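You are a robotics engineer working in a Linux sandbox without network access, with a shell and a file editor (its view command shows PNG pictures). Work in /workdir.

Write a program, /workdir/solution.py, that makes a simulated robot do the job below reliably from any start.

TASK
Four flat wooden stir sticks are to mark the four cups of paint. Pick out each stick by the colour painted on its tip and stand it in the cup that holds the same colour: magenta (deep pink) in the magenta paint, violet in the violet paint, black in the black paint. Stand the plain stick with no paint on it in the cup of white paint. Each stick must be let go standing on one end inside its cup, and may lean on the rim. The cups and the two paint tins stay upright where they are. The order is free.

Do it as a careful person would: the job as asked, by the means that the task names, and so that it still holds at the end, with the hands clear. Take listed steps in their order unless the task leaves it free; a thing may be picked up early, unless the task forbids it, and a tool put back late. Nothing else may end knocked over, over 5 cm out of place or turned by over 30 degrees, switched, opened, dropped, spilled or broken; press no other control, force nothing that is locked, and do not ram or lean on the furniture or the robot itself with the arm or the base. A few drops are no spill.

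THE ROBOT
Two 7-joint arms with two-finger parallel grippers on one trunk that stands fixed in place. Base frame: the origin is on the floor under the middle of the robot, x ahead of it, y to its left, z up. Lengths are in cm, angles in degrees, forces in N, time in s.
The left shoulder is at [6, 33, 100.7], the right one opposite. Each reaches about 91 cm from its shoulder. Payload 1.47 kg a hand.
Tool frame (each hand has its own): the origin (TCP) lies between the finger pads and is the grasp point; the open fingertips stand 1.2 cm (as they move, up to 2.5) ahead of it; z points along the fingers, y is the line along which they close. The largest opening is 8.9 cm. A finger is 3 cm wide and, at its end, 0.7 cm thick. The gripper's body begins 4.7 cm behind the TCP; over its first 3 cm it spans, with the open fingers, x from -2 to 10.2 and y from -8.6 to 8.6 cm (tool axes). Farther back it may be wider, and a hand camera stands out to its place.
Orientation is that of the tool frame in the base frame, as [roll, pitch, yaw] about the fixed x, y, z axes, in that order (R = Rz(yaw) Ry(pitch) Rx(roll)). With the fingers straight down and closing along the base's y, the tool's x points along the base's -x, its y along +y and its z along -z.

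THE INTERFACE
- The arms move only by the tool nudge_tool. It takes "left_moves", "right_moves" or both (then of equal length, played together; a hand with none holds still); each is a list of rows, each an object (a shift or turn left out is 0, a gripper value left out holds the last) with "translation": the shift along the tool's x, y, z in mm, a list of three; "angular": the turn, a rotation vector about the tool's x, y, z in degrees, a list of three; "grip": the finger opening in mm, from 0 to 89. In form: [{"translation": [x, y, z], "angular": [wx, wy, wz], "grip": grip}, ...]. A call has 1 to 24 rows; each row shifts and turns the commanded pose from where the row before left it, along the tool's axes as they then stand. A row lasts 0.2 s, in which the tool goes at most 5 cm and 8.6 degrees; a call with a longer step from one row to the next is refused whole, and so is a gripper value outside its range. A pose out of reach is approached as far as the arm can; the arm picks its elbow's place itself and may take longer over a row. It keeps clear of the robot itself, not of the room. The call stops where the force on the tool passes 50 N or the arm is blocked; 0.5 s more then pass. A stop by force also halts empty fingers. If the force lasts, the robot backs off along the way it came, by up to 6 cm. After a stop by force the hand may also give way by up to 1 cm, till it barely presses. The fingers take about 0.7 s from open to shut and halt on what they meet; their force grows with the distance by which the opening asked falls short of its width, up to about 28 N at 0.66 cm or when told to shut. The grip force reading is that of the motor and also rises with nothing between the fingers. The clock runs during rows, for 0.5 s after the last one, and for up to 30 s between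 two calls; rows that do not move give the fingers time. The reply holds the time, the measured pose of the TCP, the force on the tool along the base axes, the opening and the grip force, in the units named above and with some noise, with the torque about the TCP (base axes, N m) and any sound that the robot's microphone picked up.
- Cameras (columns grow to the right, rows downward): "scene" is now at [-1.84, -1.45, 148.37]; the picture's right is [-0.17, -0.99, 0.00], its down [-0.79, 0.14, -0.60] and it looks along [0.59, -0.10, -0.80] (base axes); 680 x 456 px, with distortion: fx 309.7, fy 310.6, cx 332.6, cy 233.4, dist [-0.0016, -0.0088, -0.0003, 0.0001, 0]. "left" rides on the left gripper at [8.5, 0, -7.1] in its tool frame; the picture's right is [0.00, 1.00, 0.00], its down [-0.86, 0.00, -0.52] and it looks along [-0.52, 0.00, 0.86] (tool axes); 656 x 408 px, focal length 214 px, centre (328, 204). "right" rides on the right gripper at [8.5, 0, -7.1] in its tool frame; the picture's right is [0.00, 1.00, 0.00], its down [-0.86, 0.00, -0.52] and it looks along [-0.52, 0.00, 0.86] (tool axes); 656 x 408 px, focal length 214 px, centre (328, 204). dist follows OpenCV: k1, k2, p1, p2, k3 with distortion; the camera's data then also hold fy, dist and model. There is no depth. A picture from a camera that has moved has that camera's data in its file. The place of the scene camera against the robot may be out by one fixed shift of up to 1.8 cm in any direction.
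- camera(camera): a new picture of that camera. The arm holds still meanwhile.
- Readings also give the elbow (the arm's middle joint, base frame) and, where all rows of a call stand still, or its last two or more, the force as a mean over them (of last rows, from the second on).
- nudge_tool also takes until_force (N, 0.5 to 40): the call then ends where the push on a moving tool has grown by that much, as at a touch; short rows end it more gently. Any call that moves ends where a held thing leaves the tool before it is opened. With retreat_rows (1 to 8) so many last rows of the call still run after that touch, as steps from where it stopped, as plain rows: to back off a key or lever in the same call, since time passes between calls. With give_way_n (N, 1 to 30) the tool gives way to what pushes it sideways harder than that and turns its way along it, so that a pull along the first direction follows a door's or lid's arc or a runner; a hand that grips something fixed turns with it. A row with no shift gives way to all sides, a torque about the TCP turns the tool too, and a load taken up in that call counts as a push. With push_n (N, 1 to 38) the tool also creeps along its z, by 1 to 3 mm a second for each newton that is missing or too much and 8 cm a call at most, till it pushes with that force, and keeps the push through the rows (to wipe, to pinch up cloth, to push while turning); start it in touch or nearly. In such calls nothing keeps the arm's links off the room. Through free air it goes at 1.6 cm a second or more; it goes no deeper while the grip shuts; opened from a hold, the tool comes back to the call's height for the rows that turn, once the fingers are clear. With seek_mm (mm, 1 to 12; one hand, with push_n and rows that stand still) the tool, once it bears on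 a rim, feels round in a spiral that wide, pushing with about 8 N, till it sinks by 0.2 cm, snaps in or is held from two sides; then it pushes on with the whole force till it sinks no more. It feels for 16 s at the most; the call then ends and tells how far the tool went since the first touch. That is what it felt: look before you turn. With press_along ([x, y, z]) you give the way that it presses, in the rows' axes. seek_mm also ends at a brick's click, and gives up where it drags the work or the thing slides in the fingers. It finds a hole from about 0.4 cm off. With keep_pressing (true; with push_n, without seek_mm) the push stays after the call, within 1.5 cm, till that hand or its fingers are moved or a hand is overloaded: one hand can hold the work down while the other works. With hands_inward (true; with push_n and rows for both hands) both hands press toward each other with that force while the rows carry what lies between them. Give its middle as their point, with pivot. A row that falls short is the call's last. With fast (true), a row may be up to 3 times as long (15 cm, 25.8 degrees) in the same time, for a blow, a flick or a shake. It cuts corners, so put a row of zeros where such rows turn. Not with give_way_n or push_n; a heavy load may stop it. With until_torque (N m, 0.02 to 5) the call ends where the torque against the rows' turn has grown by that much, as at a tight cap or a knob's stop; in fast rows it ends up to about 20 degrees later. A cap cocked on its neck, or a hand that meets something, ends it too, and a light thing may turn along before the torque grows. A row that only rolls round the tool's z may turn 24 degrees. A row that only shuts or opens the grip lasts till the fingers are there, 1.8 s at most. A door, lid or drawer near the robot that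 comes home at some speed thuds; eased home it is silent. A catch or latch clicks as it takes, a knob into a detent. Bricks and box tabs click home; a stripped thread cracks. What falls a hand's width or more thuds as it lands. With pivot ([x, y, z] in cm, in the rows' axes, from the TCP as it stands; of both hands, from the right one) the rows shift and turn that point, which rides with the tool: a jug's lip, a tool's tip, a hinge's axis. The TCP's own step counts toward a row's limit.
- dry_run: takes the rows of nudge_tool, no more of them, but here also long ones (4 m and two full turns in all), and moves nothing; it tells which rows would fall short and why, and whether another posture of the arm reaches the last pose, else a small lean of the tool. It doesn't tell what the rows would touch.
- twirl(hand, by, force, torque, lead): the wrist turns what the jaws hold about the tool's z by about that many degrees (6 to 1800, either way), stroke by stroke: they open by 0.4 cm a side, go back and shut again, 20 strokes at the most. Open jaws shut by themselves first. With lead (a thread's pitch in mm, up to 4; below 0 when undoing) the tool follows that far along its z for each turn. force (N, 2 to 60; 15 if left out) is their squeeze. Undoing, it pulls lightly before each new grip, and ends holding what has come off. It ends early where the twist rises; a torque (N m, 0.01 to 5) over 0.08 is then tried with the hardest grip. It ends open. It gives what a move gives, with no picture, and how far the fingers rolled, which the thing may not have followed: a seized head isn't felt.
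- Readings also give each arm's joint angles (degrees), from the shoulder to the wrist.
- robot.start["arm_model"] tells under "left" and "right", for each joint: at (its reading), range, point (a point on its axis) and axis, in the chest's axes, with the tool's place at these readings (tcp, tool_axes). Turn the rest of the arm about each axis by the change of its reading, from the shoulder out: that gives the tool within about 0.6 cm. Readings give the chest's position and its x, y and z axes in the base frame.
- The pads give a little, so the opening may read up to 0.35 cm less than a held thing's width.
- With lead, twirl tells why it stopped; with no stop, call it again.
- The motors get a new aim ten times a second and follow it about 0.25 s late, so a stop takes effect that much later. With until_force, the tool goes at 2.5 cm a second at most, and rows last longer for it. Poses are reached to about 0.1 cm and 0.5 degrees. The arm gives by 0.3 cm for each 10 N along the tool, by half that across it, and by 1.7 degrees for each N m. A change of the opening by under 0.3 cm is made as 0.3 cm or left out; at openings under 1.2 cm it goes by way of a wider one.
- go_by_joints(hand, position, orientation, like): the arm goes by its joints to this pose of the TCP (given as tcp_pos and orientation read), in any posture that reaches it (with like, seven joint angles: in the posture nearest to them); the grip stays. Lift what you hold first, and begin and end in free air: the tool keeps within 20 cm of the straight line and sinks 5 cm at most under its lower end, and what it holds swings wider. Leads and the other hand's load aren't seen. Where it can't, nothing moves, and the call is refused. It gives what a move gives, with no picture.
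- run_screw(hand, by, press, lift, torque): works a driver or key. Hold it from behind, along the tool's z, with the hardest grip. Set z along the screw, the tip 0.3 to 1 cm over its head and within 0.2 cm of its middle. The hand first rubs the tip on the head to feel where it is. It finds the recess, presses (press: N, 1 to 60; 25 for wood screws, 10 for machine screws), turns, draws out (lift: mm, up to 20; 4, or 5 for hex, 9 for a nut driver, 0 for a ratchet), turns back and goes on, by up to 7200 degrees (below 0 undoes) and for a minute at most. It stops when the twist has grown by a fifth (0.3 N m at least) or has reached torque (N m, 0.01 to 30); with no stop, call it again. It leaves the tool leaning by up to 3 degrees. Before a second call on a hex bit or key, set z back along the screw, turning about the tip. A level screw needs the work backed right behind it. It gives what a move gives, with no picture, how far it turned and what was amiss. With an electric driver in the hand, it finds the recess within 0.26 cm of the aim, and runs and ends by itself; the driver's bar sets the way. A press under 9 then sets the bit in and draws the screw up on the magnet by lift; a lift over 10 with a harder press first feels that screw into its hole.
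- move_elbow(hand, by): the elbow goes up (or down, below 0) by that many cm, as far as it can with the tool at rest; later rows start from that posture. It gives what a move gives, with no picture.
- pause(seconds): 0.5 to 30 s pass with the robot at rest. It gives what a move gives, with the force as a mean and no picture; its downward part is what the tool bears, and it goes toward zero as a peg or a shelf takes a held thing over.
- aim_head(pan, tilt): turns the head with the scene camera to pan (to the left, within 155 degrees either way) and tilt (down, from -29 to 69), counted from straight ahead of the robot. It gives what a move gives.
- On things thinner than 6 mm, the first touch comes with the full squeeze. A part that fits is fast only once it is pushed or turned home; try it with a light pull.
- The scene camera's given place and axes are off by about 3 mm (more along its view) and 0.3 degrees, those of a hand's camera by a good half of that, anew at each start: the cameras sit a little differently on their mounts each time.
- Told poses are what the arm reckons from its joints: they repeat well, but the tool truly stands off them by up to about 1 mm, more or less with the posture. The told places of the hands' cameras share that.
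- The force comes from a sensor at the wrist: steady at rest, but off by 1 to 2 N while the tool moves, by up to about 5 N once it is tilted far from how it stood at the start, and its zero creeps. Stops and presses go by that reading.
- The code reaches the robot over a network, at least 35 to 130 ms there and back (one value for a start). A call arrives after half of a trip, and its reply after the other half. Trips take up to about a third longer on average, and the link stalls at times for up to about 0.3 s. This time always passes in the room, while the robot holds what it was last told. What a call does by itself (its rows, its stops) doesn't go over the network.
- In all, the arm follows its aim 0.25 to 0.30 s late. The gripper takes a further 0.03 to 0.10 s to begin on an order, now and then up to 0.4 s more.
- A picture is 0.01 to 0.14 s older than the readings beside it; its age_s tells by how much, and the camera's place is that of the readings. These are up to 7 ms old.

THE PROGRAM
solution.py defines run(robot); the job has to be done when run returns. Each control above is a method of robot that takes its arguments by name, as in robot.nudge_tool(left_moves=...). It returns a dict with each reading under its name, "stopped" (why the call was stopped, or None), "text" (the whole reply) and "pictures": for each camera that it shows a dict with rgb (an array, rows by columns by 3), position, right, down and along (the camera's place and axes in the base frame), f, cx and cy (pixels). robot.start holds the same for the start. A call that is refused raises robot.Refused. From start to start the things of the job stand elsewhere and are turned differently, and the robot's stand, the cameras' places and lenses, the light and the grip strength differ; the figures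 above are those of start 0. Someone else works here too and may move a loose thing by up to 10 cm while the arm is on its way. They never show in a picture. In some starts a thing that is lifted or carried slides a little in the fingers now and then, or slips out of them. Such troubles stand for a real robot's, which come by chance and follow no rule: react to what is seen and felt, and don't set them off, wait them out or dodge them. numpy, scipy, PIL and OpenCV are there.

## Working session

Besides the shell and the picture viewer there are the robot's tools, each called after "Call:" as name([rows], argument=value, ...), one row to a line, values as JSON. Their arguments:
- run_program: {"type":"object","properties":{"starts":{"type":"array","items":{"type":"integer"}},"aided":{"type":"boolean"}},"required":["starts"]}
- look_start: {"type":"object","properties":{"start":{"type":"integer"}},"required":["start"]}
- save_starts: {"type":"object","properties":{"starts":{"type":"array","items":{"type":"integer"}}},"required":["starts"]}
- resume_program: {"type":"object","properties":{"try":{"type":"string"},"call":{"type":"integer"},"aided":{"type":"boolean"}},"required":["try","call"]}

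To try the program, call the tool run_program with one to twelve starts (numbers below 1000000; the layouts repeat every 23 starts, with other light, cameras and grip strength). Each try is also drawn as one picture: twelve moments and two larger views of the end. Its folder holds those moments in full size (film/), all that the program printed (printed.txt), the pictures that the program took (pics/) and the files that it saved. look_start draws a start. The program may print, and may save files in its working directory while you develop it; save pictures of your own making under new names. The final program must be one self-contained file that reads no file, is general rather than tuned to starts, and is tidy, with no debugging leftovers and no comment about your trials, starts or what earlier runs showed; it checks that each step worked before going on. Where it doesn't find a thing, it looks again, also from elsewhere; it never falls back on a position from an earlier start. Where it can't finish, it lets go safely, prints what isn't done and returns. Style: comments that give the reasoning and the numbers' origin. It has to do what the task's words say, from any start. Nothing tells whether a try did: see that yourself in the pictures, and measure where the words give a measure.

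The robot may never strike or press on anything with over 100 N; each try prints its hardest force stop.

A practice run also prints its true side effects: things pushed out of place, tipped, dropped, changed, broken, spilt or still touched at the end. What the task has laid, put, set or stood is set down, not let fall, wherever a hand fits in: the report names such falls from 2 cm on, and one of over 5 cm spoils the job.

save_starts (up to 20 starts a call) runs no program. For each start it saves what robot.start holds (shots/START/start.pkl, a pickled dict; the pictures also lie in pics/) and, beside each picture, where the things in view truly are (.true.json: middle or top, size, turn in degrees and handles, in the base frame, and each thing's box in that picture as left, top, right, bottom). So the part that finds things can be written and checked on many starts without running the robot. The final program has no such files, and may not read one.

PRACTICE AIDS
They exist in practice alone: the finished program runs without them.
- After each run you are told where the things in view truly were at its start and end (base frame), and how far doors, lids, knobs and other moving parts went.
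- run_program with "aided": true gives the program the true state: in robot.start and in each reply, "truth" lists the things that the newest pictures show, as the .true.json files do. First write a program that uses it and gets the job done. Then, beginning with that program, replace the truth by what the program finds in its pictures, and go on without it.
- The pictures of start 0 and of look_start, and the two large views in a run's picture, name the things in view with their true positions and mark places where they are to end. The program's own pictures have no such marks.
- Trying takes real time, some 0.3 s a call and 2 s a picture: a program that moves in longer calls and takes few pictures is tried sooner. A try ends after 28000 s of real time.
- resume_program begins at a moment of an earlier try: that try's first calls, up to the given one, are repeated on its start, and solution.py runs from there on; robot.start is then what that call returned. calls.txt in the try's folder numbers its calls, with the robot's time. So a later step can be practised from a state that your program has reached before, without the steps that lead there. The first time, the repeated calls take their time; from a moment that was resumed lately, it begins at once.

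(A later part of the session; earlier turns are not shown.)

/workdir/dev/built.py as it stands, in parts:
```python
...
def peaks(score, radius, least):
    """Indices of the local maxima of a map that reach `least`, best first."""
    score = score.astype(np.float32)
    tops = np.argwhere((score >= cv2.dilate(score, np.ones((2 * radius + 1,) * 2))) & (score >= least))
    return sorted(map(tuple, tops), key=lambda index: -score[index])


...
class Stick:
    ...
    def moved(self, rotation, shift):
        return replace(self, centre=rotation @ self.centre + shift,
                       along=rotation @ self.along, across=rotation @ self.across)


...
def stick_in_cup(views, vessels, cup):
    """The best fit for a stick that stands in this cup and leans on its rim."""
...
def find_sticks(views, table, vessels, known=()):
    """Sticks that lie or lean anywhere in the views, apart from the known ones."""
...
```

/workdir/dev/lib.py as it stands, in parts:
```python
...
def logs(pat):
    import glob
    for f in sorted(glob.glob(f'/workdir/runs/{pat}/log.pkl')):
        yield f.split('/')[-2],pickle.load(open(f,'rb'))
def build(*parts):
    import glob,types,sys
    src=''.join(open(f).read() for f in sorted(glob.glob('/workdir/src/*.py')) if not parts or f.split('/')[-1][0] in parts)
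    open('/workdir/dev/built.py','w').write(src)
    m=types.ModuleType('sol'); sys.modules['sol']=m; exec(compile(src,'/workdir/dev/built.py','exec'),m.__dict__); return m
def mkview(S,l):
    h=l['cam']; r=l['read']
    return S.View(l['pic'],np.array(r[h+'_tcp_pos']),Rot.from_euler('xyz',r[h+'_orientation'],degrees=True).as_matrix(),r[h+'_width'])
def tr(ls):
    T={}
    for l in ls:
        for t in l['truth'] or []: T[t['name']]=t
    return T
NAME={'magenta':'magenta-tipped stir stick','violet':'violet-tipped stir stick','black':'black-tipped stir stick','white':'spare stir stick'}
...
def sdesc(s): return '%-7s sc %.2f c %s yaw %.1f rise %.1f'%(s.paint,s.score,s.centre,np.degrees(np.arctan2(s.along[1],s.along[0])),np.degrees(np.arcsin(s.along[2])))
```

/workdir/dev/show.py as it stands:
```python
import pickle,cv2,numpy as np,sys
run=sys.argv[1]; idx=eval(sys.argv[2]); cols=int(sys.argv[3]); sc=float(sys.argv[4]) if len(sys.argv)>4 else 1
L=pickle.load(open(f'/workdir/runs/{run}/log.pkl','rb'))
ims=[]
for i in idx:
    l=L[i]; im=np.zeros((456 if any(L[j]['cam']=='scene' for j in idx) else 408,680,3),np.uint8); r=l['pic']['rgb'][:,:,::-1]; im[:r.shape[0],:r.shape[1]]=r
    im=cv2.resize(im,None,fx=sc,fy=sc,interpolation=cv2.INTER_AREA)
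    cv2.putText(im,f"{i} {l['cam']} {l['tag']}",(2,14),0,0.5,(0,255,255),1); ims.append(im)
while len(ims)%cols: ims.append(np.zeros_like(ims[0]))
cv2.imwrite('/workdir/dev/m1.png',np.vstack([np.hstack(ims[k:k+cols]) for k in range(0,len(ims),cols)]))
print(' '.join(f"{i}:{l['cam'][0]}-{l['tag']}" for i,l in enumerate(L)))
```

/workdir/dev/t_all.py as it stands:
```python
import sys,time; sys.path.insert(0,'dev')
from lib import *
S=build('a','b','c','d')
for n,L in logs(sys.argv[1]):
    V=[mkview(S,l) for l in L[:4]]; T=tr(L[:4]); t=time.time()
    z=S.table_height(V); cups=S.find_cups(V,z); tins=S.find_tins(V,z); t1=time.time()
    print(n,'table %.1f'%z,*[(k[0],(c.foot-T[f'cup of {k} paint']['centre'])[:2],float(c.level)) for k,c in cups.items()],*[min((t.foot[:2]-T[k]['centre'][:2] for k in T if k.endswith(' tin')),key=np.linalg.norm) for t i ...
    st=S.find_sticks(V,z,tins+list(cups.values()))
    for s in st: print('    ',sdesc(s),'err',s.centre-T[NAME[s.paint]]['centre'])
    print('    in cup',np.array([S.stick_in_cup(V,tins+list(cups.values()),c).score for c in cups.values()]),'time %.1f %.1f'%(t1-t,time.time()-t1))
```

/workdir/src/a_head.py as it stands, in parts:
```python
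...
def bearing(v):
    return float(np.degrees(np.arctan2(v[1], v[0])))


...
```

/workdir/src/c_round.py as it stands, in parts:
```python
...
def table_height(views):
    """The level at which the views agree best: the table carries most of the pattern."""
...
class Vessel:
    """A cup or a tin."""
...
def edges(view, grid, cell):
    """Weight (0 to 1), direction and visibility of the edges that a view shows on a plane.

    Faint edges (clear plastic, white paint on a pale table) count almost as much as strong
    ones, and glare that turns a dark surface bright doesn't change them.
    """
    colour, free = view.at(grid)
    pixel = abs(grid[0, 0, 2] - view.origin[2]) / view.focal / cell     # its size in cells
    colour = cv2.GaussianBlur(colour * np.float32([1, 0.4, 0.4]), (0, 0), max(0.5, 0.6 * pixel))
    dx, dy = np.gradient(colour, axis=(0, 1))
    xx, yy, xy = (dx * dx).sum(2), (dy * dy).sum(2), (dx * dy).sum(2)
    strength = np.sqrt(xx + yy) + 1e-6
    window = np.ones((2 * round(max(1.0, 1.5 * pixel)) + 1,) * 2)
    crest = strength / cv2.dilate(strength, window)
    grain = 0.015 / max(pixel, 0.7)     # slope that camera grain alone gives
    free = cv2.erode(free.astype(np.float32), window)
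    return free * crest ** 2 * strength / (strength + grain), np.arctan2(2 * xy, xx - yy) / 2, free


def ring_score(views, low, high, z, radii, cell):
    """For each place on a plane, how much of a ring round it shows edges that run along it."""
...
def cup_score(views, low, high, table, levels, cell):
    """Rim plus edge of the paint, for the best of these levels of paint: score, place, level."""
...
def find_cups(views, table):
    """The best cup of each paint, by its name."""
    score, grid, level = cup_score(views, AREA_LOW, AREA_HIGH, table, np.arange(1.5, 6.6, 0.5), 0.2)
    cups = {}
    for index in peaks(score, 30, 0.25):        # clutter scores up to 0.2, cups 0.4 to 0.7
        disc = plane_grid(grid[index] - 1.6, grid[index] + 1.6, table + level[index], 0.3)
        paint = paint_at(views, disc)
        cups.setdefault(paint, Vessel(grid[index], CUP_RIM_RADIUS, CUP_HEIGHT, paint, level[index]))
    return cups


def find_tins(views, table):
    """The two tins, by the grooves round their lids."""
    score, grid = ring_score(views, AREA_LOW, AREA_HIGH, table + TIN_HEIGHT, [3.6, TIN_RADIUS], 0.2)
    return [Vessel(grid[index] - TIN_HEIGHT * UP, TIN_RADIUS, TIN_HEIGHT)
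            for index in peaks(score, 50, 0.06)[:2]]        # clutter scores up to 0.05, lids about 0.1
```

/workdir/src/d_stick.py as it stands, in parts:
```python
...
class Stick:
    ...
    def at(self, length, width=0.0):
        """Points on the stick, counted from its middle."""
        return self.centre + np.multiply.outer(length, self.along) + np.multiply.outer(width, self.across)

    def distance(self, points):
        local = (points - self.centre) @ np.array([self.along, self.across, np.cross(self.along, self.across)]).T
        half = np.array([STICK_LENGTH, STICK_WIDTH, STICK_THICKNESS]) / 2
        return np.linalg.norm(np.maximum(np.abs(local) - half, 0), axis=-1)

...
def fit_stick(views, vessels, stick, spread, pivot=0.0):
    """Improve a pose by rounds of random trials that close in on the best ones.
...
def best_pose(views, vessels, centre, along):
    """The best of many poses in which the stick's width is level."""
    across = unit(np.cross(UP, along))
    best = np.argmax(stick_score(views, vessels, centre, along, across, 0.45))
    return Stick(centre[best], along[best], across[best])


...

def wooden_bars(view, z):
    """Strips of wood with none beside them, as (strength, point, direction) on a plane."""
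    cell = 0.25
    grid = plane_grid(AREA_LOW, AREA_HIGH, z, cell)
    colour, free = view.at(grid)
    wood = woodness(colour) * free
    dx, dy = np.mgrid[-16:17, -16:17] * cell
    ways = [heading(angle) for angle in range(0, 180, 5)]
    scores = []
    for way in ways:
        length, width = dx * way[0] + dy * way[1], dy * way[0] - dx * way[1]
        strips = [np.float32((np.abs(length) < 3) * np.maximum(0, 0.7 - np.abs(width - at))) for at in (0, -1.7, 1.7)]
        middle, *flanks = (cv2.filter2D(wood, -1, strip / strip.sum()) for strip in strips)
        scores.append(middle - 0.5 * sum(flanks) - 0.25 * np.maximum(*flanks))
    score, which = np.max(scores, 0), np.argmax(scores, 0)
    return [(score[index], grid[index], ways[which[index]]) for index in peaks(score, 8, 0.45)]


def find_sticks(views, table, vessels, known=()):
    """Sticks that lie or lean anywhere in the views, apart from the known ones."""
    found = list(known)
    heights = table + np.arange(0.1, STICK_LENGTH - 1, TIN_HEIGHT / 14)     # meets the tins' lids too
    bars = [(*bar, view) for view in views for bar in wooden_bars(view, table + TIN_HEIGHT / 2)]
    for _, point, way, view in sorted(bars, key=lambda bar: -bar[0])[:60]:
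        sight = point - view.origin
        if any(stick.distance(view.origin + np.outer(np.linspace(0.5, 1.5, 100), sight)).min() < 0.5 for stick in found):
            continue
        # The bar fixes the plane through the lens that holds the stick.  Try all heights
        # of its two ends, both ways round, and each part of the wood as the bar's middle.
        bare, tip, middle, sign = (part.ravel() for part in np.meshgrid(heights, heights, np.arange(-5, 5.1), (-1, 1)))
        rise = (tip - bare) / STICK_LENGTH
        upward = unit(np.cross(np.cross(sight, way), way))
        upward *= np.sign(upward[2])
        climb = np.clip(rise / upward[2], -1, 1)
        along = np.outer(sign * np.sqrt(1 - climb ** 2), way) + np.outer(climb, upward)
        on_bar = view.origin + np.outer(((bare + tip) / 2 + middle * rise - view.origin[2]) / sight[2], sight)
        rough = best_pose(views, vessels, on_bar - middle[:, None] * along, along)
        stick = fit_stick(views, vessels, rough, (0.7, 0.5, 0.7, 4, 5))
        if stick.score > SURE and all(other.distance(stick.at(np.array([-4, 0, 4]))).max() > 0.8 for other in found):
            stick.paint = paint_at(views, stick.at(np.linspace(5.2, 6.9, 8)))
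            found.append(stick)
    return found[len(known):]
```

```bash
cd /workdir; python - <<'E'
s=open('src/d_stick.py').read()
s=s.replace('''def wooden_bars(''','''def supported(centre, along, table, vessels):
    """Which poses bear on the table or a vessel on both sides of their middle, clear of the tins."""
    points = centre[:, None] + np.linspace(-0.5, 0.5, 15)[:, None] * STICK_LENGTH * along[:, None]
    slack = 0.9                         # twice the error of a height seen from the survey
    touch, sunk = points[..., 2] < table + slack, points[..., 2] < table - slack
    for vessel in vessels:
        gap = vessel.distance(points)
        touch |= gap < slack
        sunk |= (gap < -slack) & (vessel.paint is None)
    return touch[:, :8].any(1) & touch[:, 7:].any(1) & ~sunk.any(1)


def wooden_bars(''')
s=s.replace('''        rough = best_pose(views, vessels, on_bar - middle[:, None] * along, along)
        stick = fit_stick(views, vessels, rough, (0.7, 0.5, 0.7, 4, 5))
        if stick.score > SURE and all(other.distance(stick.at(np.array([-4, 0, 4]))).max() > 0.8 for other in found):
''','''        centre = on_bar - middle[:, None] * along
        possible = supported(centre, along, table, vessels)
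        if not possible.any():
            continue
        stick = fit_stick(views, vessels, best_pose(views, vessels, centre[possible], along[possible]), (0.7, 0.5, 0.5, 4, 3))
        if (stick.score > SURE and supported(stick.centre[None], stick.along[None], table, vessels)[0]
                and all(other.distance(stick.at(np.array([-4, 0, 4]))).max() > 0.8 for other in found)):
''')
open('src/d_stick.py','w').write(s)
s=open('src/c_round.py').read()
s=s.replace('''    score, grid = ring_score(views, AREA_LOW, AREA_HIGH, table + TIN_HEIGHT, [3.6, TIN_RADIUS], 0.2)
    return [Vessel(grid[index] - TIN_HEIGHT * UP, TIN_RADIUS, TIN_HEIGHT)
            for index in peaks(score, 50, 0.06)[:2]] ''','''    # The lid lies a little under the rim, and the table's height may be 0.4 cm off.
    scores, grids = zip(*(ring_score(views, AREA_LOW, AREA_HIGH, table + TIN_HEIGHT + dz, [3.6, TIN_RADIUS], 0.2)
                          for dz in (-0.9, -0.45, 0.0)))
    score = np.max(scores, 0)
    print([(round(float(score[i]),3),int(np.argmax(scores,0)[i])) for i in peaks(score, 50, 0.0)[:4]])
    return [Vessel(np.append(grids[0][index][:2], table), TIN_RADIUS, TIN_HEIGHT)
            for index in peaks(score, 50, 0.06)[:2]] ''')
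open('src/c_round.py','w').write(s)
E
python dev/t_all.py '00[5-7]*' | sed 's/array//g' | cut -c1-170
```

```text
[(0.13, 0), (0.106, 0), (0.055, 0), (0.044, 2)]
005_start25 table 76.2 ('m', ([-0.,  0.]), 3.0) ('b', ([-0.2,  0.2]), 3.0) ('v', ([-0.2,  0.1]), 2.5) ('w', ([-0.1,  0.2]), 5.0) [-0.3 -0.2] [-0.1  0.2]
     white   sc 0.82 c [ 49.69 -34.53  87.69] yaw 0.1 rise 0.1 err [-0.21 -0.03 -0.21]
     violet  sc 0.79 c [ 49.13 -30.47  87.67] yaw 0.2 rise 1.0 err [-0.47  0.03 -0.23]
     black   sc 0.86 c [51.9  37.65 87.51] yaw 1.6 rise -3.2 err [ 0.    0.15 -0.39]
     magenta sc 0.88 c [51.54 41.79 87.28] yaw -0.1 rise 0.2 err [-0.06  0.29 -0.62]
     white   sc 0.40 c [ 78.5  -43.96  76.66] yaw -80.5 rise -0.9 err [ 28.6   -9.46 -11.24]
     white   sc 0.67 c [ 84.51 -36.28  76.39] yaw 10.6 rise 0.6 err [ 34.61  -1.78 -11.51]
     white   sc 0.35 c [ 44.87 -33.66  88.35] yaw -153.9 rise -16.7 err [-5.03  0.84  0.45]
    in cup [0.09 0.06 0.09 0.11] time 3.2 5.0
[(0.136, 0), (0.099, 2), (0.044, 0), (0.041, 2)]
006_start0 table 76.2 ('w', ([-0. , -0.1]), 5.0) ('v', ([-0. , -0.1]), 2.5) ('m', ([ 0.1, -0.1]), 2.5) ('b', ([-0. , -0.1]), 3.0) [-0.1 -0.4] [-0.1 -0.2]
     black   sc 0.84 c [55.2  27.47 87.74] yaw 0.0 rise 0.3 err [-0.1  -0.03 -0.16]
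     magenta sc 0.83 c [54.84 31.57 87.66] yaw 0.4 rise -0.2 err [-0.16  0.07 -0.24]
     white   sc 0.82 c [ 53.26 -44.61  87.78] yaw -0.5 rise -0.8 err [-0.04 -0.11 -0.12]
     violet  sc 0.73 c [ 52.7  -40.59  87.92] yaw 0.8 rise 0.3 err [-0.3  -0.09  0.02]
     white   sc 0.44 c [ 82.29 -54.08  76.28] yaw -93.5 rise -2.4 err [ 28.99  -9.58 -11.62]
    in cup [0.05 0.06 0.07 0.09] time 3.1 3.5
[(0.118, 0), (0.1, 0), (0.048, 1), (0.048, 2)]
006_start1 table 76.0 ('m', ([0.3, 0.1]), 2.5) ('v', ([0.2, 0. ]), 2.5) ('w', ([ 0.3, -0.2]), 5.0) ('b', ([0.2, 0. ]), 3.0) [-0.   0.1] [ 0.4 -0.3]
     black   sc 0.86 c [57.21 31.08 87.77] yaw -0.0 rise 0.1 err [ 0.21  0.08 -0.13]
     violet  sc 0.77 c [ 54.7  -37.31  87.53] yaw 0.2 rise 0.9 err [ 0.   -0.31 -0.37]
     white   sc 0.83 c [ 55.16 -41.32  87.72] yaw 0.5 rise 1.9 err [ 0.16 -0.32 -0.18]
     magenta sc 0.81 c [56.82 35.14 87.72] yaw -0.3 rise 0.4 err [ 0.12  0.14 -0.18]
     white   sc 0.42 c [ 78.62 -44.24  76.81] yaw -82.2 rise 3.0 err [ 23.62  -3.24 -11.09]
     white   sc 0.68 c [ 84.73 -36.53  76.49] yaw 7.5 rise -1.3 err [ 29.73   4.47 -11.41]
    in cup [0.07 0.09 0.11 0.08] time 3.0 5.7
[(0.111, 1), (0.101, 2), (0.043, 0), (0.038, 0)]
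006_start3 table 76.0 ('w', ([ 0.1, -0.3]), 5.0) ('v', ([-0.2, -0.2]), 2.5) ('m', ([-0.,  0.]), 2.5) ('b', ([-0. , -0.1]), 3.0) [ 0.2 -0.2] [-0.  0.]
     violet  sc 0.76 c [ 64.31 -35.7   88.02] yaw -0.4 rise -0.6 err [ 0.01 -0.2   0.12]
     black   sc 0.80 c [66.6  32.61 88.07] yaw 0.1 rise 0.8 err [0.   0.11 0.17]
     white   sc 0.77 c [ 64.74 -39.77  88.04] yaw 0.8 rise -0.2 err [ 0.14 -0.27  0.14]
     magenta sc 0.81 c [66.24 36.57 88.22] yaw 0.7 rise -1.0 err [-0.06  0.07  0.32]
    in cup [0.1  0.08 0.06 0.05] time 3.1 3.9
[(0.138, 2), (0.104, 1), (0.048, 0), (0.041, 2)]
006_start4 table 76.4 ('w', ([0.2, 0.4]), 5.0) ('m', ([0.2, 0. ]), 3.0) ('v', ([0.2, 0.1]), 2.5) ('b', ([-0. ,  0.1]), 3.0) [-0.  1.] [-0.   0.2]
     white   sc 0.81 c [ 55.17 -51.02  87.74] yaw 179.6 rise 1.0 err [ 0.17  0.28 -0.16]
     violet  sc 0.83 c [ 54.93 -47.16  87.47] yaw 0.0 rise 0.4 err [ 0.23  0.14 -0.43]
     magenta sc 0.81 c [56.53 24.77 87.97] yaw 0.2 rise 0.1 err [-0.17  0.07  0.07]
     black   sc 0.85 c [56.9  20.8  87.97] yaw 0.2 rise 0.3 err [-0.1   0.1   0.07]
     white   sc 0.46 c [ 78.47 -48.83  77.01] yaw -82.3 rise 3.4 err [ 23.47   2.47 -10.89]
     white   sc 0.65 c [ 83.85 -39.94  77.23] yaw 16.8 rise -1.6 err [ 28.85  11.36 -10.67]
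    in cup [0.07 0.07 0.1  0.1 ] time 3.5 5.4
[(0.139, 0), (0.104, 0), (0.095, 2), (0.048, 0)]
006_start5 table 76.4 ('m', ([-0. , -0.2]), 3.0) ('w', ([-0.2,  0.2]), 5.0) ('b', ([-0. , -0.1]), 3.0) ('v', ([-0.2, -0.1]), 3.0) [-0.4  0.2] [-0.  -0.4]
     magenta sc 0.80 c [51.6  17.54 88.02] yaw -0.2 rise -0.2 err [-0.1  -0.16  0.12]
     black   sc 0.85 c [51.96 13.56 88.07] yaw -0.2 rise -0.2 err [-0.04 -0.14  0.17]
     violet  sc 0.85 c [ 49.32 -54.36  87.46] yaw -0.3 rise -0.0 err [-0.38 -0.06 -0.44]
     white   sc 0.82 c [ 49.59 -58.35  87.51] yaw 179.6 rise -0.0 err [-0.41 -0.05 -0.39]
    in cup [0.08 0.11 0.08 0.07] time 3.2 5.5
[(0.131, 0), (0.096, 1), (0.047, 1), (0.036, 1)]
006_start6 table 76.0 ('w', ([-0.1,  0.1]), 5.0) ('m', ([-0.,  0.]), 3.0) ('v', ([-0.2,  0.1]), 3.0) ('b', ([-0.2,  0. ]), 3.5) [-0.4  0. ] [-0.2  0. ]
     magenta sc 0.81 c [56.6  25.15 87.88] yaw 0.3 rise -1.2 err [-0.1   0.05 -0.02]
     black   sc 0.84 c [56.87 21.2  87.84] yaw 0.6 rise -0.6 err [-0.13  0.1  -0.06]
     violet  sc 0.78 c [ 54.33 -46.97  87.64] yaw 0.3 rise 1.3 err [-0.37 -0.07 -0.26]
     white   sc 0.83 c [ 54.77 -50.87  87.9 ] yaw 179.7 rise 0.5 err [-0.23  0.03  0.  ]
     white   sc 0.38 c [ 78.21 -49.56  76.84] yaw -84.8 rise 5.6 err [ 23.21   1.34 -11.06]
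     white   sc 0.69 c [ 84.35 -41.29  76.71] yaw 12.7 rise 4.4 err [ 29.35   9.61 -11.19]
    in cup [0.08 0.06 0.1  0.07] time 3.2 5.4
[(0.118, 0), (0.097, 2), (0.047, 2), (0.041, 0)]
007_start10 table 75.8 ('w', ([-0.2, -0.1]), 5.0) ('m', ([0.1, 0. ]), 2.5) ('v', ([-0. , -0.1]), 3.0) ('b', ([-0.1,  0.1]), 3.0) [-0.  -0.3] [-0.   0.1]
     magenta sc 0.83 c [61.73 26.58 87.57] yaw 0.1 rise -0.1 err [ 0.03  0.18 -0.33]
     black   sc 0.84 c [62.08 22.52 87.59] yaw 0.6 rise -0.6 err [ 0.08  0.12 -0.31]
     white   sc 0.84 c [ 59.8  -49.76  87.61] yaw -0.1 rise 0.6 err [-0.2  -0.16 -0.29]
     violet  sc 0.78 c [ 59.37 -45.89  87.35] yaw 0.1 rise 0.0 err [-0.33 -0.29 -0.55]
     white   sc 0.34 c [ 83.13 -49.55  75.87] yaw -89.1 rise 0.2 err [ 23.13   0.05 -12.03]
    in cup [0.05 0.06 0.05 0.09] time 3.1 3.7
[(0.14, 0), (0.107, 1), (0.066, 2), (0.046, 0)]
007_start7 table 76.2 ('w', ([-0.1, -0.1]), 5.0) ('b', ([ 0.1, -0.4]), 3.0) ('m', ([-0.2, -0.3]), 2.5) ('v', ([-0.1, -0.1]), 2.5) [-0.2 -0.1] [-0.  -0.1]
     magenta sc 0.80 c [51.45 23.26 87.66] yaw -0.4 rise 1.0 err [-0.25 -0.14 -0.24]
     black   sc 0.83 c [51.82 19.24 87.78] yaw -0.3 rise 0.8 err [-0.18 -0.16 -0.12]
     white   sc 0.81 c [ 49.87 -52.87  87.38] yaw 0.8 rise 0.9 err [-0.13 -0.27 -0.52]
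     violet  sc 0.83 c [ 49.65 -48.86  87.33] yaw -0.8 rise -0.5 err [-0.05 -0.26 -0.57]
     white   sc 0.40 c [ 73.41 -54.66  76.75] yaw -82.2 rise 3.0 err [ 23.41  -2.06 -11.15]
     black   sc 0.33 c [78.71 45.44 76.96] yaw -118.2 rise 1.8 err [ 26.71  26.04 -10.94]
     white   sc 0.33 c [ 79.2  -46.21  76.64] yaw -168.3 rise -1.9 err [ 29.2    6.39 -11.26]
    in cup [0.08 0.08 0.06 0.1 ] time 2.8 5.1
[(0.165, 1), (0.1, 1), (0.044, 1), (0.035, 0)]
007_start8 table 76.2 ('w', ([-0.1,  0. ]), 5.0) ('b', ([-0. , -0.2]), 3.0) ('m', ([-0. , -0.2]), 2.5) ('v', ([ 0.1, -0.1]), 3.0) [-0.2  0.2] [-0.  0.]
     black   sc 0.85 c [56.79 22.79 87.79] yaw -0.2 rise 0.2 err [-0.21 -0.11 -0.11]
     magenta sc 0.83 c [56.49 26.77 87.78] yaw 0.3 rise -0.5 err [-0.21 -0.13 -0.12]
     violet  sc 0.83 c [ 54.69 -45.28  87.44] yaw -0.8 rise -2.1 err [-0.01 -0.18 -0.46]
     white   sc 0.82 c [ 54.96 -49.14  87.74] yaw -0.8 rise -1.9 err [-0.04 -0.04 -0.16]
     white   sc 0.49 c [ 78.7  -44.51  76.05] yaw -80.4 rise -0.0 err [ 23.7    4.59 -11.85]
     white   sc 0.52 c [ 84.11 -35.92  76.62] yaw 9.3 rise -0.7 err [ 29.11  13.18 -11.28]
    in cup [0.13 0.1  0.1  0.09] time 3.2 5.5
[(0.124, 1), (0.094, 1), (0.05, 2), (0.048, 0)]
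007_start9 table 75.8 ('m', ([ 0.2, -0.2]), 2.5) ('w', ([-0. , -0.1]), 5.0) ('v', ([-0. , -0.4]), 2.5) ('b', ([ 0.1, -0.2]), 3.0) [-0.  -0.5] [0.2 0.1]
     magenta sc 0.83 c [61.85 22.58 87.3 ] yaw -0.1 rise -0.2 err [ 0.15 -0.02 -0.6 ]
     black   sc 0.86 c [62.2  18.57 87.32] yaw -0.1 rise -0.1 err [ 0.2  -0.03 -0.58]
     violet  sc 0.80 c [ 59.53 -49.8   87.43] yaw -0.1 rise 0.2 err [-0.17 -0.4  -0.47]
     white   sc 0.83 c [ 59.95 -53.67  87.68] yaw 179.9 rise -0.4 err [-0.05 -0.27 -0.22]
     white   sc 0.32 c [ 82.93 -54.81  76.6 ] yaw -88.3 rise 3.4 err [ 22.93  -1.41 -11.3 ]
    in cup [0.1  0.09 0.08 0.05] time 3.2 4.4
```

```bash
cd /workdir; python dev/show.py 006_start5 "[0,1,2,3]" 2 1.0 >/dev/null
```

```text
(no output)
```

View /workdir/dev/m1.png

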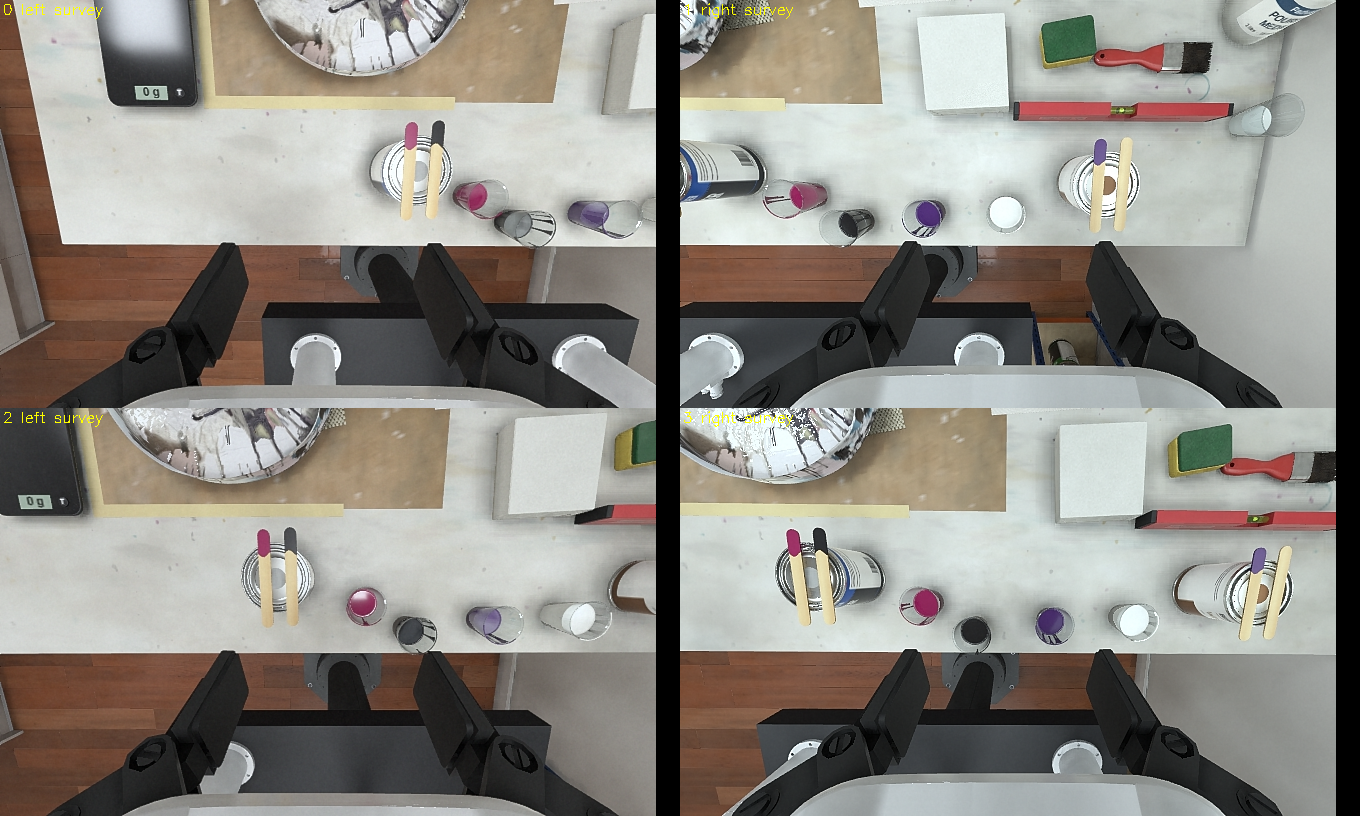

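```bash
cd /workdir; python - <<'E'
s=open('src/c_round.py').read()
s=s.replace('''    crest = strength / cv2.dilate(strength, window)
''','''    # A crest stands above the strength beside it; a smooth patch of glare has none.
    beside = cv2.erode(strength, np.ones((len(window) + 2,) * 2))
    crest = (strength / cv2.dilate(strength, window)) ** 2 * (1 - beside / strength)
''').replace("free * crest ** 2 * strength","free * crest * strength")
s=s.replace("    cups = {}\n","    cups = {}\n    print([round(float(score[i]),2) for i in peaks(score, 30, 0.0)[:6]])\n")
open('src/c_round.py','w').write(s)
E
cat > dev/t_round.py <<'E'
import sys,time; sys.path.insert(0,'dev')
from lib import *
S=build('a','b','c','d')
for n,L in logs(sys.argv[1]):
  for part in (L[:4],[l for l in L if l['tag']=='final' and l['cam']!='scene']):
    if not part: continue
    V=[mkview(S,l) for l in part]; T=tr(part); t=time.time()
    z=S.table_height(V); cups=S.find_cups(V,z); tins=S.find_tins(V,z); t1=time.time()
    print(n,'table %.1f'%z,*[k[0]+str((c.foot-T[f'cup of {k} paint']['centre'])[:2]) for k,c in cups.items()],*[min((t.foot[:2]-T[k]['centre'][:2] for k in T if k.endswith(' tin')),key=np.linalg.norm) for t in tins])
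    if part[0]['tag']=='final':
        for k,c in cups.items():
            s=S.stick_in_cup(V,tins+list(cups.values()),c); print('     ',k,sdesc(s),'err',s.centre-T[NAME[k]]['centre'],T[NAME[k]]['tilt'])
E
python dev/t_round.py '00[5-7]*'
```

```text
[0.51, 0.5, 0.48, 0.45, 0.16, 0.15]
[(0.112, 0), (0.093, 0), (0.033, 2), (0.032, 0)]
005_start25 table 76.2 m[-0.  0.] b[-0.2  0.2] v[-0.2  0.1] w[-0.1  0.2] [-0.3  0. ] [-0.1  0.4]
[0.52, 0.38, 0.37, 0.32, 0.18, 0.16]
[(0.226, 0), (0.12, 1), (0.033, 0), (0.032, 2)]
005_start25 table 76.2 b[-0.2  0.2] v[-0.1  0.1] m[-0.   0.1] w[-0.3  0.2] [-0.3  0. ] [-0.1 -0.2]
      black None    sc 0.08 c [44.93  5.17 82.88] yaw 46.8 rise -57.1 err [ -8.87 -32.23  -5.02] 0
      violet None    sc 0.37 c [ 50.03 -10.04  82.2 ] yaw 89.3 rise -41.4 err [-2.47 -4.44 -1.6 ] 79
      magenta None    sc 0.81 c [52.06 27.1  82.68] yaw 171.6 rise -52.2 err [-0.14 -0.1   0.28] 52
      white None    sc 0.71 c [ 46.71 -17.26  82.53] yaw -152.0 rise -50.2 err [-0.09  0.24  0.03] 50
[0.68, 0.59, 0.57, 0.55, 0.16, 0.13]
[(0.121, 1), (0.087, 2), (0.036, 1), (0.03, 2)]
006_start0 table 76.2 w[-0.  -0.1] v[-0.  -0.1] b[-0.  -0.1] m[ 0.1 -0.1] [-0.1  0. ] [-0.1 -0.2]
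[0.51, 0.49, 0.43, 0.41, 0.17, 0.16]
[(0.21, 1), (0.16, 1), (0.036, 2), (0.033, 0)]
006_start0 table 76.0 w[-0.  -0.1] b[-0.  -0.1] v[-0.  -0.1] m[ 0.1 -0.3] [-0.1 -0.2] [0.1 0.2]
      white None    sc 0.83 c [ 55.71 -28.84  82.48] yaw -172.7 rise -52.0 err [ 0.01 -0.14 -0.02] 51
      black None    sc 0.78 c [55.19  2.24 82.41] yaw 146.9 rise -51.3 err [ 0.09 -0.16  0.01] 51
      violet None    sc 0.81 c [ 55.13 -10.74  82.42] yaw -155.4 rise -51.1 err [-0.07 -0.14  0.02] 52
      magenta None    sc 0.83 c [55.69 16.56 82.4 ] yaw 161.2 rise -51.8 err [-0.01 -0.14 -0.  ] 52
[0.57, 0.49, 0.45, 0.42, 0.15, 0.14]
[(0.104, 0), (0.083, 0), (0.03, 0), (0.03, 2)]
006_start1 table 76.0 m[0.1 0.1] v[0.2 0. ] w[0.3 0. ] b[0.2 0. ] [ 0.2 -0.5] [ 0.4 -0.3]
[0.41, 0.4, 0.39, 0.28, 0.18, 0.17]
[(0.216, 1), (0.147, 2), (0.032, 2), (0.032, 0)]
006_start1 table 75.8 w[ 0.1 -0.2] m[0.1 0.1] v[ 0.2 -0.1] b[0.2 0.2] [-0.  -0.3] [0.2 0.1]
      white None    sc 0.81 c [ 56.77 -25.48  82.34] yaw -170.9 rise -50.1 err [ 0.27 -0.18 -0.26] 50
      magenta None    sc 0.78 c [49.02 16.04 81.88] yaw 155.5 rise -52.8 err [ 0.32  0.24 -0.52] 52
      violet None    sc 0.76 c [ 48.24 -12.29  82.27] yaw -155.8 rise -51.9 err [ 0.14  0.01 -0.13] 52
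      black None    sc 0.72 c [50.92  0.45 82.17] yaw 145.2 rise -52.4 err [ 0.22 -0.05 -0.23] 52
[0.6, 0.51, 0.46, 0.45, 0.17, 0.12]
[(0.095, 1), (0.086, 2), (0.033, 0), (0.032, 0)]
006_start3 table 76.0 w[ 0.1 -0.3] v[-0.2 -0.2] m[-0.  0.] b[-0.  -0.1] [ 0.2 -0.2] [-0.  0.]
[0.46, 0.38, 0.35, 0.32, 0.2, 0.17]
[(0.191, 2), (0.156, 2), (0.033, 0), (0.032, 0)]
006_start3 table 76.0 w[-0.1 -0.3] v[-0.2 -0.2] b[-0.  -0.1] m[-0.  0.] [ 0.2 -0.2] [-0.  0.]
      white None    sc 0.82 c [ 62.27 -25.64  82.64] yaw -170.4 rise -51.1 err [ 0.07 -0.34  0.14] 50
      violet None    sc 0.80 c [55.18 -7.77 82.4 ] yaw -152.7 rise -50.5 err [-0.22 -0.27 -0.  ] 52
      black None    sc 0.78 c [57.42  1.44 82.3 ] yaw 148.2 rise -52.7 err [ 0.02 -0.06 -0.1 ] 52
      magenta None    sc 0.83 c [59.83 10.99 82.37] yaw 157.0 rise -53.8 err [ 0.13 -0.01 -0.03] 52
[0.56, 0.51, 0.41, 0.41, 0.16, 0.16]
[(0.12, 2), (0.09, 1), (0.032, 0), (0.029, 1)]
006_start4 table 76.4 w[0.2 0.4] m[0.2 0. ] v[0.2 0.1] b[-0.   0.1] [-0.  1.] [-0.   0.2]
[0.45, 0.41, 0.34, 0.3, 0.2, 0.19]
[(0.227, 0), (0.16, 1), (0.031, 0), (0.028, 2)]
006_start4 table 76.2 w[-0.   0.2] m[0.2 0. ] b[-0.   0.3] v[-0.   0.1] [0.2 0.2] [-0.   0.2]
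      white None    sc 0.82 c [ 50.85 -29.75  82.79] yaw -175.8 rise -51.0 err [0.15 0.25 0.29] 50
      magenta None    sc 0.73 c [48.07  5.67 82.57] yaw 150.9 rise -51.6 err [-0.03 -0.03  0.17] 52
      black None    sc 0.79 c [51.75 -7.65 82.44] yaw 139.8 rise -51.2 err [-0.05  0.15  0.04] 52
      violet None    sc 0.71 c [ 47.43 -16.15  82.55] yaw -157.5 rise -51.7 err [0.03 0.05 0.15] 52
[0.5, 0.48, 0.43, 0.39, 0.18, 0.16]
[(0.124, 0), (0.091, 1), (0.032, 0), (0.028, 1)]
006_start5 table 76.4 w[-0.2  0.2] m[-0.  -0.2] b[-0.  -0.1] v[-0.2 -0.1] [-0.4  0.2] [-0.  -0.2]
[0.37, 0.36, 0.33, 0.27, 0.23, 0.17]
[(0.236, 0), (0.163, 0), (0.03, 0), (0.028, 0)]
006_start5 table 76.4 m[-0.  -0.2] w[-0.   0.2] b[-0.  -0.1] v[-0.2 -0.1] [-0.4  0. ] [-0.   0.2]
      magenta None    sc 0.73 c [48.84 -0.73 82.76] yaw 144.0 rise -52.6 err [ 0.04 -0.33  0.36] 52
      white None    sc 0.81 c [ 46.47 -39.92  82.88] yaw 171.6 rise -51.9 err [-0.23  0.08  0.48] 51
      black None    sc 0.77 c [ 42.69 -10.39  82.6 ] yaw 131.0 rise -50.7 err [-0.21 -0.19  0.2 ] 52
      violet None    sc 0.79 c [ 45.56 -23.42  82.86] yaw -167.8 rise -50.8 err [-0.14 -0.02  0.46] 52
[0.58, 0.43, 0.39, 0.36, 0.19, 0.15]
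[(0.116, 0), (0.082, 2), (0.03, 0), (0.03, 1)]
006_start6 table 76.0 w[-0.1  0.1] m[-0.  0.] v[-0.2  0.1] b[-0.2  0. ] [-0.4  0. ] [-0.2  0. ]
[0.46, 0.36, 0.3, 0.25, 0.2, 0.16]
[(0.221, 1), (0.145, 2), (0.034, 1), (0.03, 0)]
006_start6 table 76.0 w[-0.1  0.1] m[-0.2  0. ] b[-0.2  0. ] [-0.2  0. ] [-0.2  0. ]
      white None    sc 0.83 c [ 53.54 -28.67  82.67] yaw -170.9 rise -50.3 err [-0.16 -0.07 -0.03] 49
      magenta None    sc 0.76 c [54.34  4.9  82.15] yaw 147.7 rise -50.3 err [-0.16  0.1  -0.25] 52
      black None    sc 0.78 c [49.57 -9.49 82.31] yaw 135.2 rise -49.1 err [-0.43  0.21 -0.09] 51
[0.64, 0.56, 0.5, 0.49, 0.16, 0.16]
[(0.104, 0), (0.085, 2), (0.033, 0), (0.032, 1)]
007_start10 table 75.8 w[-0.2 -0.1] m[0.1 0. ] v[-0.  -0.1] b[-0.1  0.1] [-0.2 -0.7] [-0.   0.1]
[0.46, 0.44, 0.44, 0.35, 0.16, 0.15]
[(0.122, 0), (0.093, 1), (0.03, 0), (0.029, 1)]
007_start7 table 76.2 w[-0.1 -0.1] b[ 0.1 -0.4] m[-0.2 -0.3] v[-0.1 -0.1] [-0.2 -0.1] [-0.  -0.1]
[0.58, 0.49, 0.46, 0.46, 0.14, 0.14]
[(0.147, 1), (0.087, 1), (0.029, 2), (0.029, 1)]
007_start8 table 76.2 w[-0.1  0. ] b[-0.  -0.2] m[-0.  -0.2] v[ 0.1 -0.1] [-0.2  0.2] [-0.  0.]
[0.58, 0.56, 0.44, 0.41, 0.16, 0.15]
[(0.11, 1), (0.083, 1), (0.035, 2), (0.03, 0)]
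007_start9 table 75.8 m[ 0.2 -0.2] w[-0.  -0.3] b[ 0.1 -0.2] v[-0.  -0.4] [-0.  -0.5] [0.2 0.1]
```

```bash
cd /workdir; sed -i '/^    print(\[/d' src/c_round.py; sed -i 's/peaks(score, 50, 0.06)\[:2\]\]        # clutter scores up to 0.05, lids about 0.1/peaks(score, 50, 0.055)[:2]]       # clutter scores about 0.03, lids 0.08 or more/' src/c_round.py
cat > dev/t_near.py <<'E'
import sys,time; sys.path.insert(0,'dev')
from lib import *
S=build('a','b','c','d')
order=['black','magenta','violet','white']
for n,L in logs('006*'):
    V=[mkview(S,l) for l in L[:4]]; z=S.table_height(V); cups=S.find_cups(V,z); tins=S.find_tins(V,z); ves=tins+list(cups.values())
    st={}
    for s in sorted(S.find_sticks(V,z,ves),key=lambda s:s.score): st[s.paint]=s
    k=-1; print(n)
    for i,l in enumerate(L):
        if l['tag']=='above': k+=1
        if k<0 or l['cam']=='scene': continue
        c=order[k]; T=tr(L[:i+1]); tc=np.array(T[NAME[c]]['centre']); v=mkview(S,l)
        if l['tag']=='above':
            va=v; s=S.fit_stick(V+[v],ves,st[c],(0.5,0.5,0.4,3,2)); st[c]=s; out='%-7s above %.2f %s'%(c,s.score,s.centre-tc)
        if l['tag']=='pre':
            s=S.fit_stick([va,v],ves,st[c],(0.5,0.5,0.4,3,2)); st[c]=s; out+=' pre %.2f %s y%.1f r%.1f'%(s.score,s.centre-tc,S.bearing(s.along),np.degrees(s.along[2]))
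            if s.along[0]<0: s.along=-s.along; s.across=-s.across
        if l['tag']=='at':
            held=s.moved(v.rotation.T,-v.rotation.T@v.tcp)
        if l['tag'] in('lift','near'):
            s=S.fit_stick([v],[],held.moved(v.rotation,v.tcp),(1.0,0.1,0.25,1,4),pivot=-6.5)
            held=s.moved(v.rotation.T,-v.rotation.T@v.tcp)
            out+=' %s %.2f %s tilt %.1f/%s'%(l['tag'],s.score,s.centre-tc,abs(np.degrees(np.arcsin(s.along[2]))),T[NAME[c]]['tilt'])
        if l['tag']=='near':
            cup=cups[c]; sc,g,lv=S.cup_score([v],cup.foot-3,cup.foot+3,z,cup.level+np.array([-0.5,0,0.5]),0.1)
            p=S.peaks(sc,10,0)
            out+=' CUP %.2f/%.2f %s'%(sc[p[0]],sc[p[1]],(g[p[0]]-T[f'cup of {c} paint']['centre'])[:2]); print(out)
E
python dev/t_near.py | sed 's/  */ /g'
```

```text
006_start0
black above 0.84 [-0.08 -0.02 -0.15] pre 0.86 [-0.08 -0.02 -0.03] y0.5 r0.8 lift 0.85 [ 0.15 0.01 -0.04] tilt 0.6/1 near 0.73 [ 0.09 0.02 -0.18] tilt 58.7/60 CUP 0.54/0.12 [-0. 0.3]
magenta above 0.84 [-0.17 0.01 -0.16] pre 0.86 [-0.2 -0.01 -0.08] y0.1 r1.5 lift 0.69 [-0.07 0.05 -0.16] tilt 1.8/0 near 0.79 [-0.03 0.15 1.3 ] tilt 55.0/60 CUP 0.49/0.12 [-0. 0.3]
violet above 0.73 [-0.28 -0.09 0.03] pre 0.83 [-0.2 -0.09 -0.5 ] y0.3 r4.1 lift 0.85 [-0.12 -0.08 -0.59] tilt 4.3/0 near 0.66 [0.33 0.13 0.11] tilt 55.0/60 CUP 0.55/0.11 [-0.1 0.1]
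white above 0.83 [-0.02 -0.1 -0.1 ] pre 0.85 [ 0.04 -0.12 -0.06] y-0.4 r-0.1 lift 0.87 [ 0.2 -0.06 -0.02] tilt 1.2/0 near 0.84 [-0.18 0.01 -0.46] tilt 62.3/60 CUP 0.54/0.06 [-0. 0.1]
006_start1
black above 0.86 [ 0.2 0.11 -0.16] pre 0.85 [ 0.18 0.12 -0.26] y0.1 r1.2 lift 0.79 [ 0.12 0.13 -0.28] tilt 2.5/1 near 0.44 [ 0.14 -0.27 -0.1 ] tilt 54.2/60 CUP 0.54/0.12 [0. 0.1]
magenta above 0.84 [ 0.1 0.15 -0.2 ] pre 0.82 [ 0.08 0.12 -0.16] y-0.1 r2.2 lift 0.70 [ 0.21 0.13 -0.32] tilt 2.3/1 near 0.57 [ 0.23 -0.24 -0.52] tilt 57.7/60 CUP 0.44/0.09 [-0.2 -0.1]
violet above 0.79 [-0.02 -0.31 -0.37] pre 0.86 [-0.03 -0.24 -0.36] y0.4 r3.6 lift 0.72 [ 0.22 -0.26 -0.29] tilt 3.5/0 near 0.86 [0.09 0.27 0.9 ] tilt 52.9/60 CUP 0.57/0.13 [-0.2 -0.1]
white above 0.84 [ 0.16 -0.31 -0.17] pre 0.87 [ 0.16 -0.3 0.06] y0.2 r1.8 lift 0.88 [ 0.04 -0.29 -0. ] tilt 1.7/0 near 0.84 [-0.2 0.06 -0.48] tilt 60.3/60 CUP 0.44/0.05 [-0.2 0.1]
006_start3
black above 0.83 [-0.03 0.11 0.1 ] pre 0.85 [-0.09 0.04 0.08] y0.2 r2.1 lift 0.86 [-0.03 0.03 0.07] tilt 2.7/0 near 0.58 [-0.14 -0.1 -0.1 ] tilt 61.0/63 CUP 0.39/0.07 [-0.4 0.2]
magenta above 0.83 [-0.13 0.03 0.34] pre 0.83 [-0.13 0.08 0.28] y0.0 r-0.1 lift 0.72 [-0.08 0.07 0.27] tilt 0.7/0 near 0.59 [-0.63 0.19 -0.08] tilt 61.5/65 CUP 0.53/0.10 [-0.1 0.3]
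violet above 0.78 [-0.01 -0.18 0.11] pre 0.84 [-0.26 -0.02 -0.24] y0.7 r2.3 lift 0.86 [-0.23 0. -0.2 ] tilt 2.7/1 near 0.60 [ 0.17 0.27 -0.95] tilt 60.3/63 CUP 0.37/0.06 [-0.5 0.2]
white above 0.80 [ 0.02 -0.2 0.23] pre 0.84 [-0.12 -0.07 0.2 ] y0.5 r0.2 lift 0.83 [-0.1 0.07 0.44] tilt 3.6/0 near 0.82 [-0.36 0.12 -1.15] tilt 62.1/60 CUP 0.45/0.06 [-0.2 0.3]
006_start4
black above 0.85 [-0.11 0.11 0.06] pre 0.85 [-0.12 0.08 -0. ] y0.4 r0.7 lift 0.82 [0.04 0.11 0.02] tilt 0.9/1 near 0.51 [-0.61 0.16 -0.79] tilt 59.6/60 CUP 0.41/0.08 [-0.1 0.2]
magenta above 0.83 [-0.21 0.12 0.02] pre 0.82 [-0.18 0.11 -0.04] y-0.0 r1.3 lift 0.73 [-0.11 0.12 -0.17] tilt 1.8/0 near 0.62 [-0.15 0. -0.99] tilt 59.4/60 CUP 0.54/0.10 [0. 0.1]
violet above 0.85 [ 0.23 0.15 -0.42] pre 0.88 [ 0.22 0.29 -0.49] y-0.4 r1.0 lift 0.72 [ 0.07 0.24 -0.36] tilt 1.9/1 near 0.80 [0.27 0.04 1.6 ] tilt 53.3/60 CUP 0.40/0.08 [-0.3 -0.3]
white above 0.82 [ 0.16 0.24 -0.19] pre 0.86 [ 0.21 0.24 -0.39] y-179.9 r-0.9 lift 0.86 [ 0.08 0.25 -0.35] tilt 1.8/0 near 0.84 [-0.12 -0.15 -1.55] tilt 62.4/61 CUP 0.43/0.06 [-0.2 -0.1]
006_start5
black above 0.85 [-0.07 -0.13 0.13] pre 0.86 [-0.19 -0.12 0.23] y0.2 r0.7 lift 0.80 [-0. -0.05 0.23] tilt 0.5/1 near 0.69 [0.11 0.23 0.67] tilt 54.7/60 CUP 0.54/0.11 [-0.1 0.3]
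magenta above 0.82 [-0.16 -0.12 0.05] pre 0.87 [-0.28 -0.12 0.18] y0.4 r2.1 lift 0.86 [-0.39 -0.17 0.07] tilt 4.3/0 near 0.64 [ 0.04 0.1 -0.1 ] tilt 57.4/60 CUP 0.37/0.08 [-0.3 0.3]
violet above 0.85 [-0.31 -0.03 -0.39] pre 0.88 [-0.12 -0.03 -0.43] y-0.7 r0.3 lift 0.73 [-0.24 -0.02 -0.37] tilt 1.8/0 near 0.70 [ 0.27 -0.04 1.14] tilt 55.3/60 CUP 0.39/0.06 [0. 0.1]
white above 0.83 [-0.3 -0.05 -0.38] pre 0.85 [-0.22 -0.06 -0.34] y-179.9 r-0.8 lift 0.87 [-0.25 -0.09 -0.41] tilt 1.6/1 near 0.81 [ 0.05 -0.06 -1.57] tilt 63.9/60 CUP 0.37/0.05 [-0.1 -0.1]
006_start6
black above 0.84 [-0.13 0.11 -0.08] pre 0.85 [-0.15 0.09 -0.35] y0.4 r0.4 lift 0.81 [-0.3 0.05 -0.28] tilt 1.6/1 near 0.51 [ 0.28 -0.34 0.43] tilt 55.7/60 CUP 0.56/0.09 [ 0.1 -0.3]
magenta above 0.77 [-0.28 0.07 -0.06] pre 0.86 [-0.32 0.09 -0.3 ] y0.3 r2.0 lift 0.71 [-0.18 0.08 -0.41] tilt 1.7/0 near 0.58 [-0.06 -0.13 -1.04] tilt 60.7/60 CUP 0.55/0.12 [ 0.1 -0.3]
violet above 0.79 [-0.37 0.04 -0.15] pre 0.87 [-0.37 0.12 -0.42] y0.3 r4.7 lift 0.90 [-0.17 0.05 -0.44] tilt 4.3/1 near 0.75 [0.39 0.16 1.37] tilt 48.7/60 CUP 0.47/0.08 [-0.3 0.1]
white above 0.83 [-0.15 0.02 -0.01] pre 0.84 [-0.05 0.05 0.08] y-179.5 r0.6 lift 0.87 [0.17 0.08 0.17] tilt 0.5/1 near 0.85 [-0.35 -0.12 -0.36] tilt 62.0/60 CUP 0.40/0.05 [-0.1 0. ]
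```

```bash
cd /workdir; python dev/show.py 006_start6 "[23,25,27,9,18,36]" 3 0.8 >/dev/null
```

```text
(no output)
```

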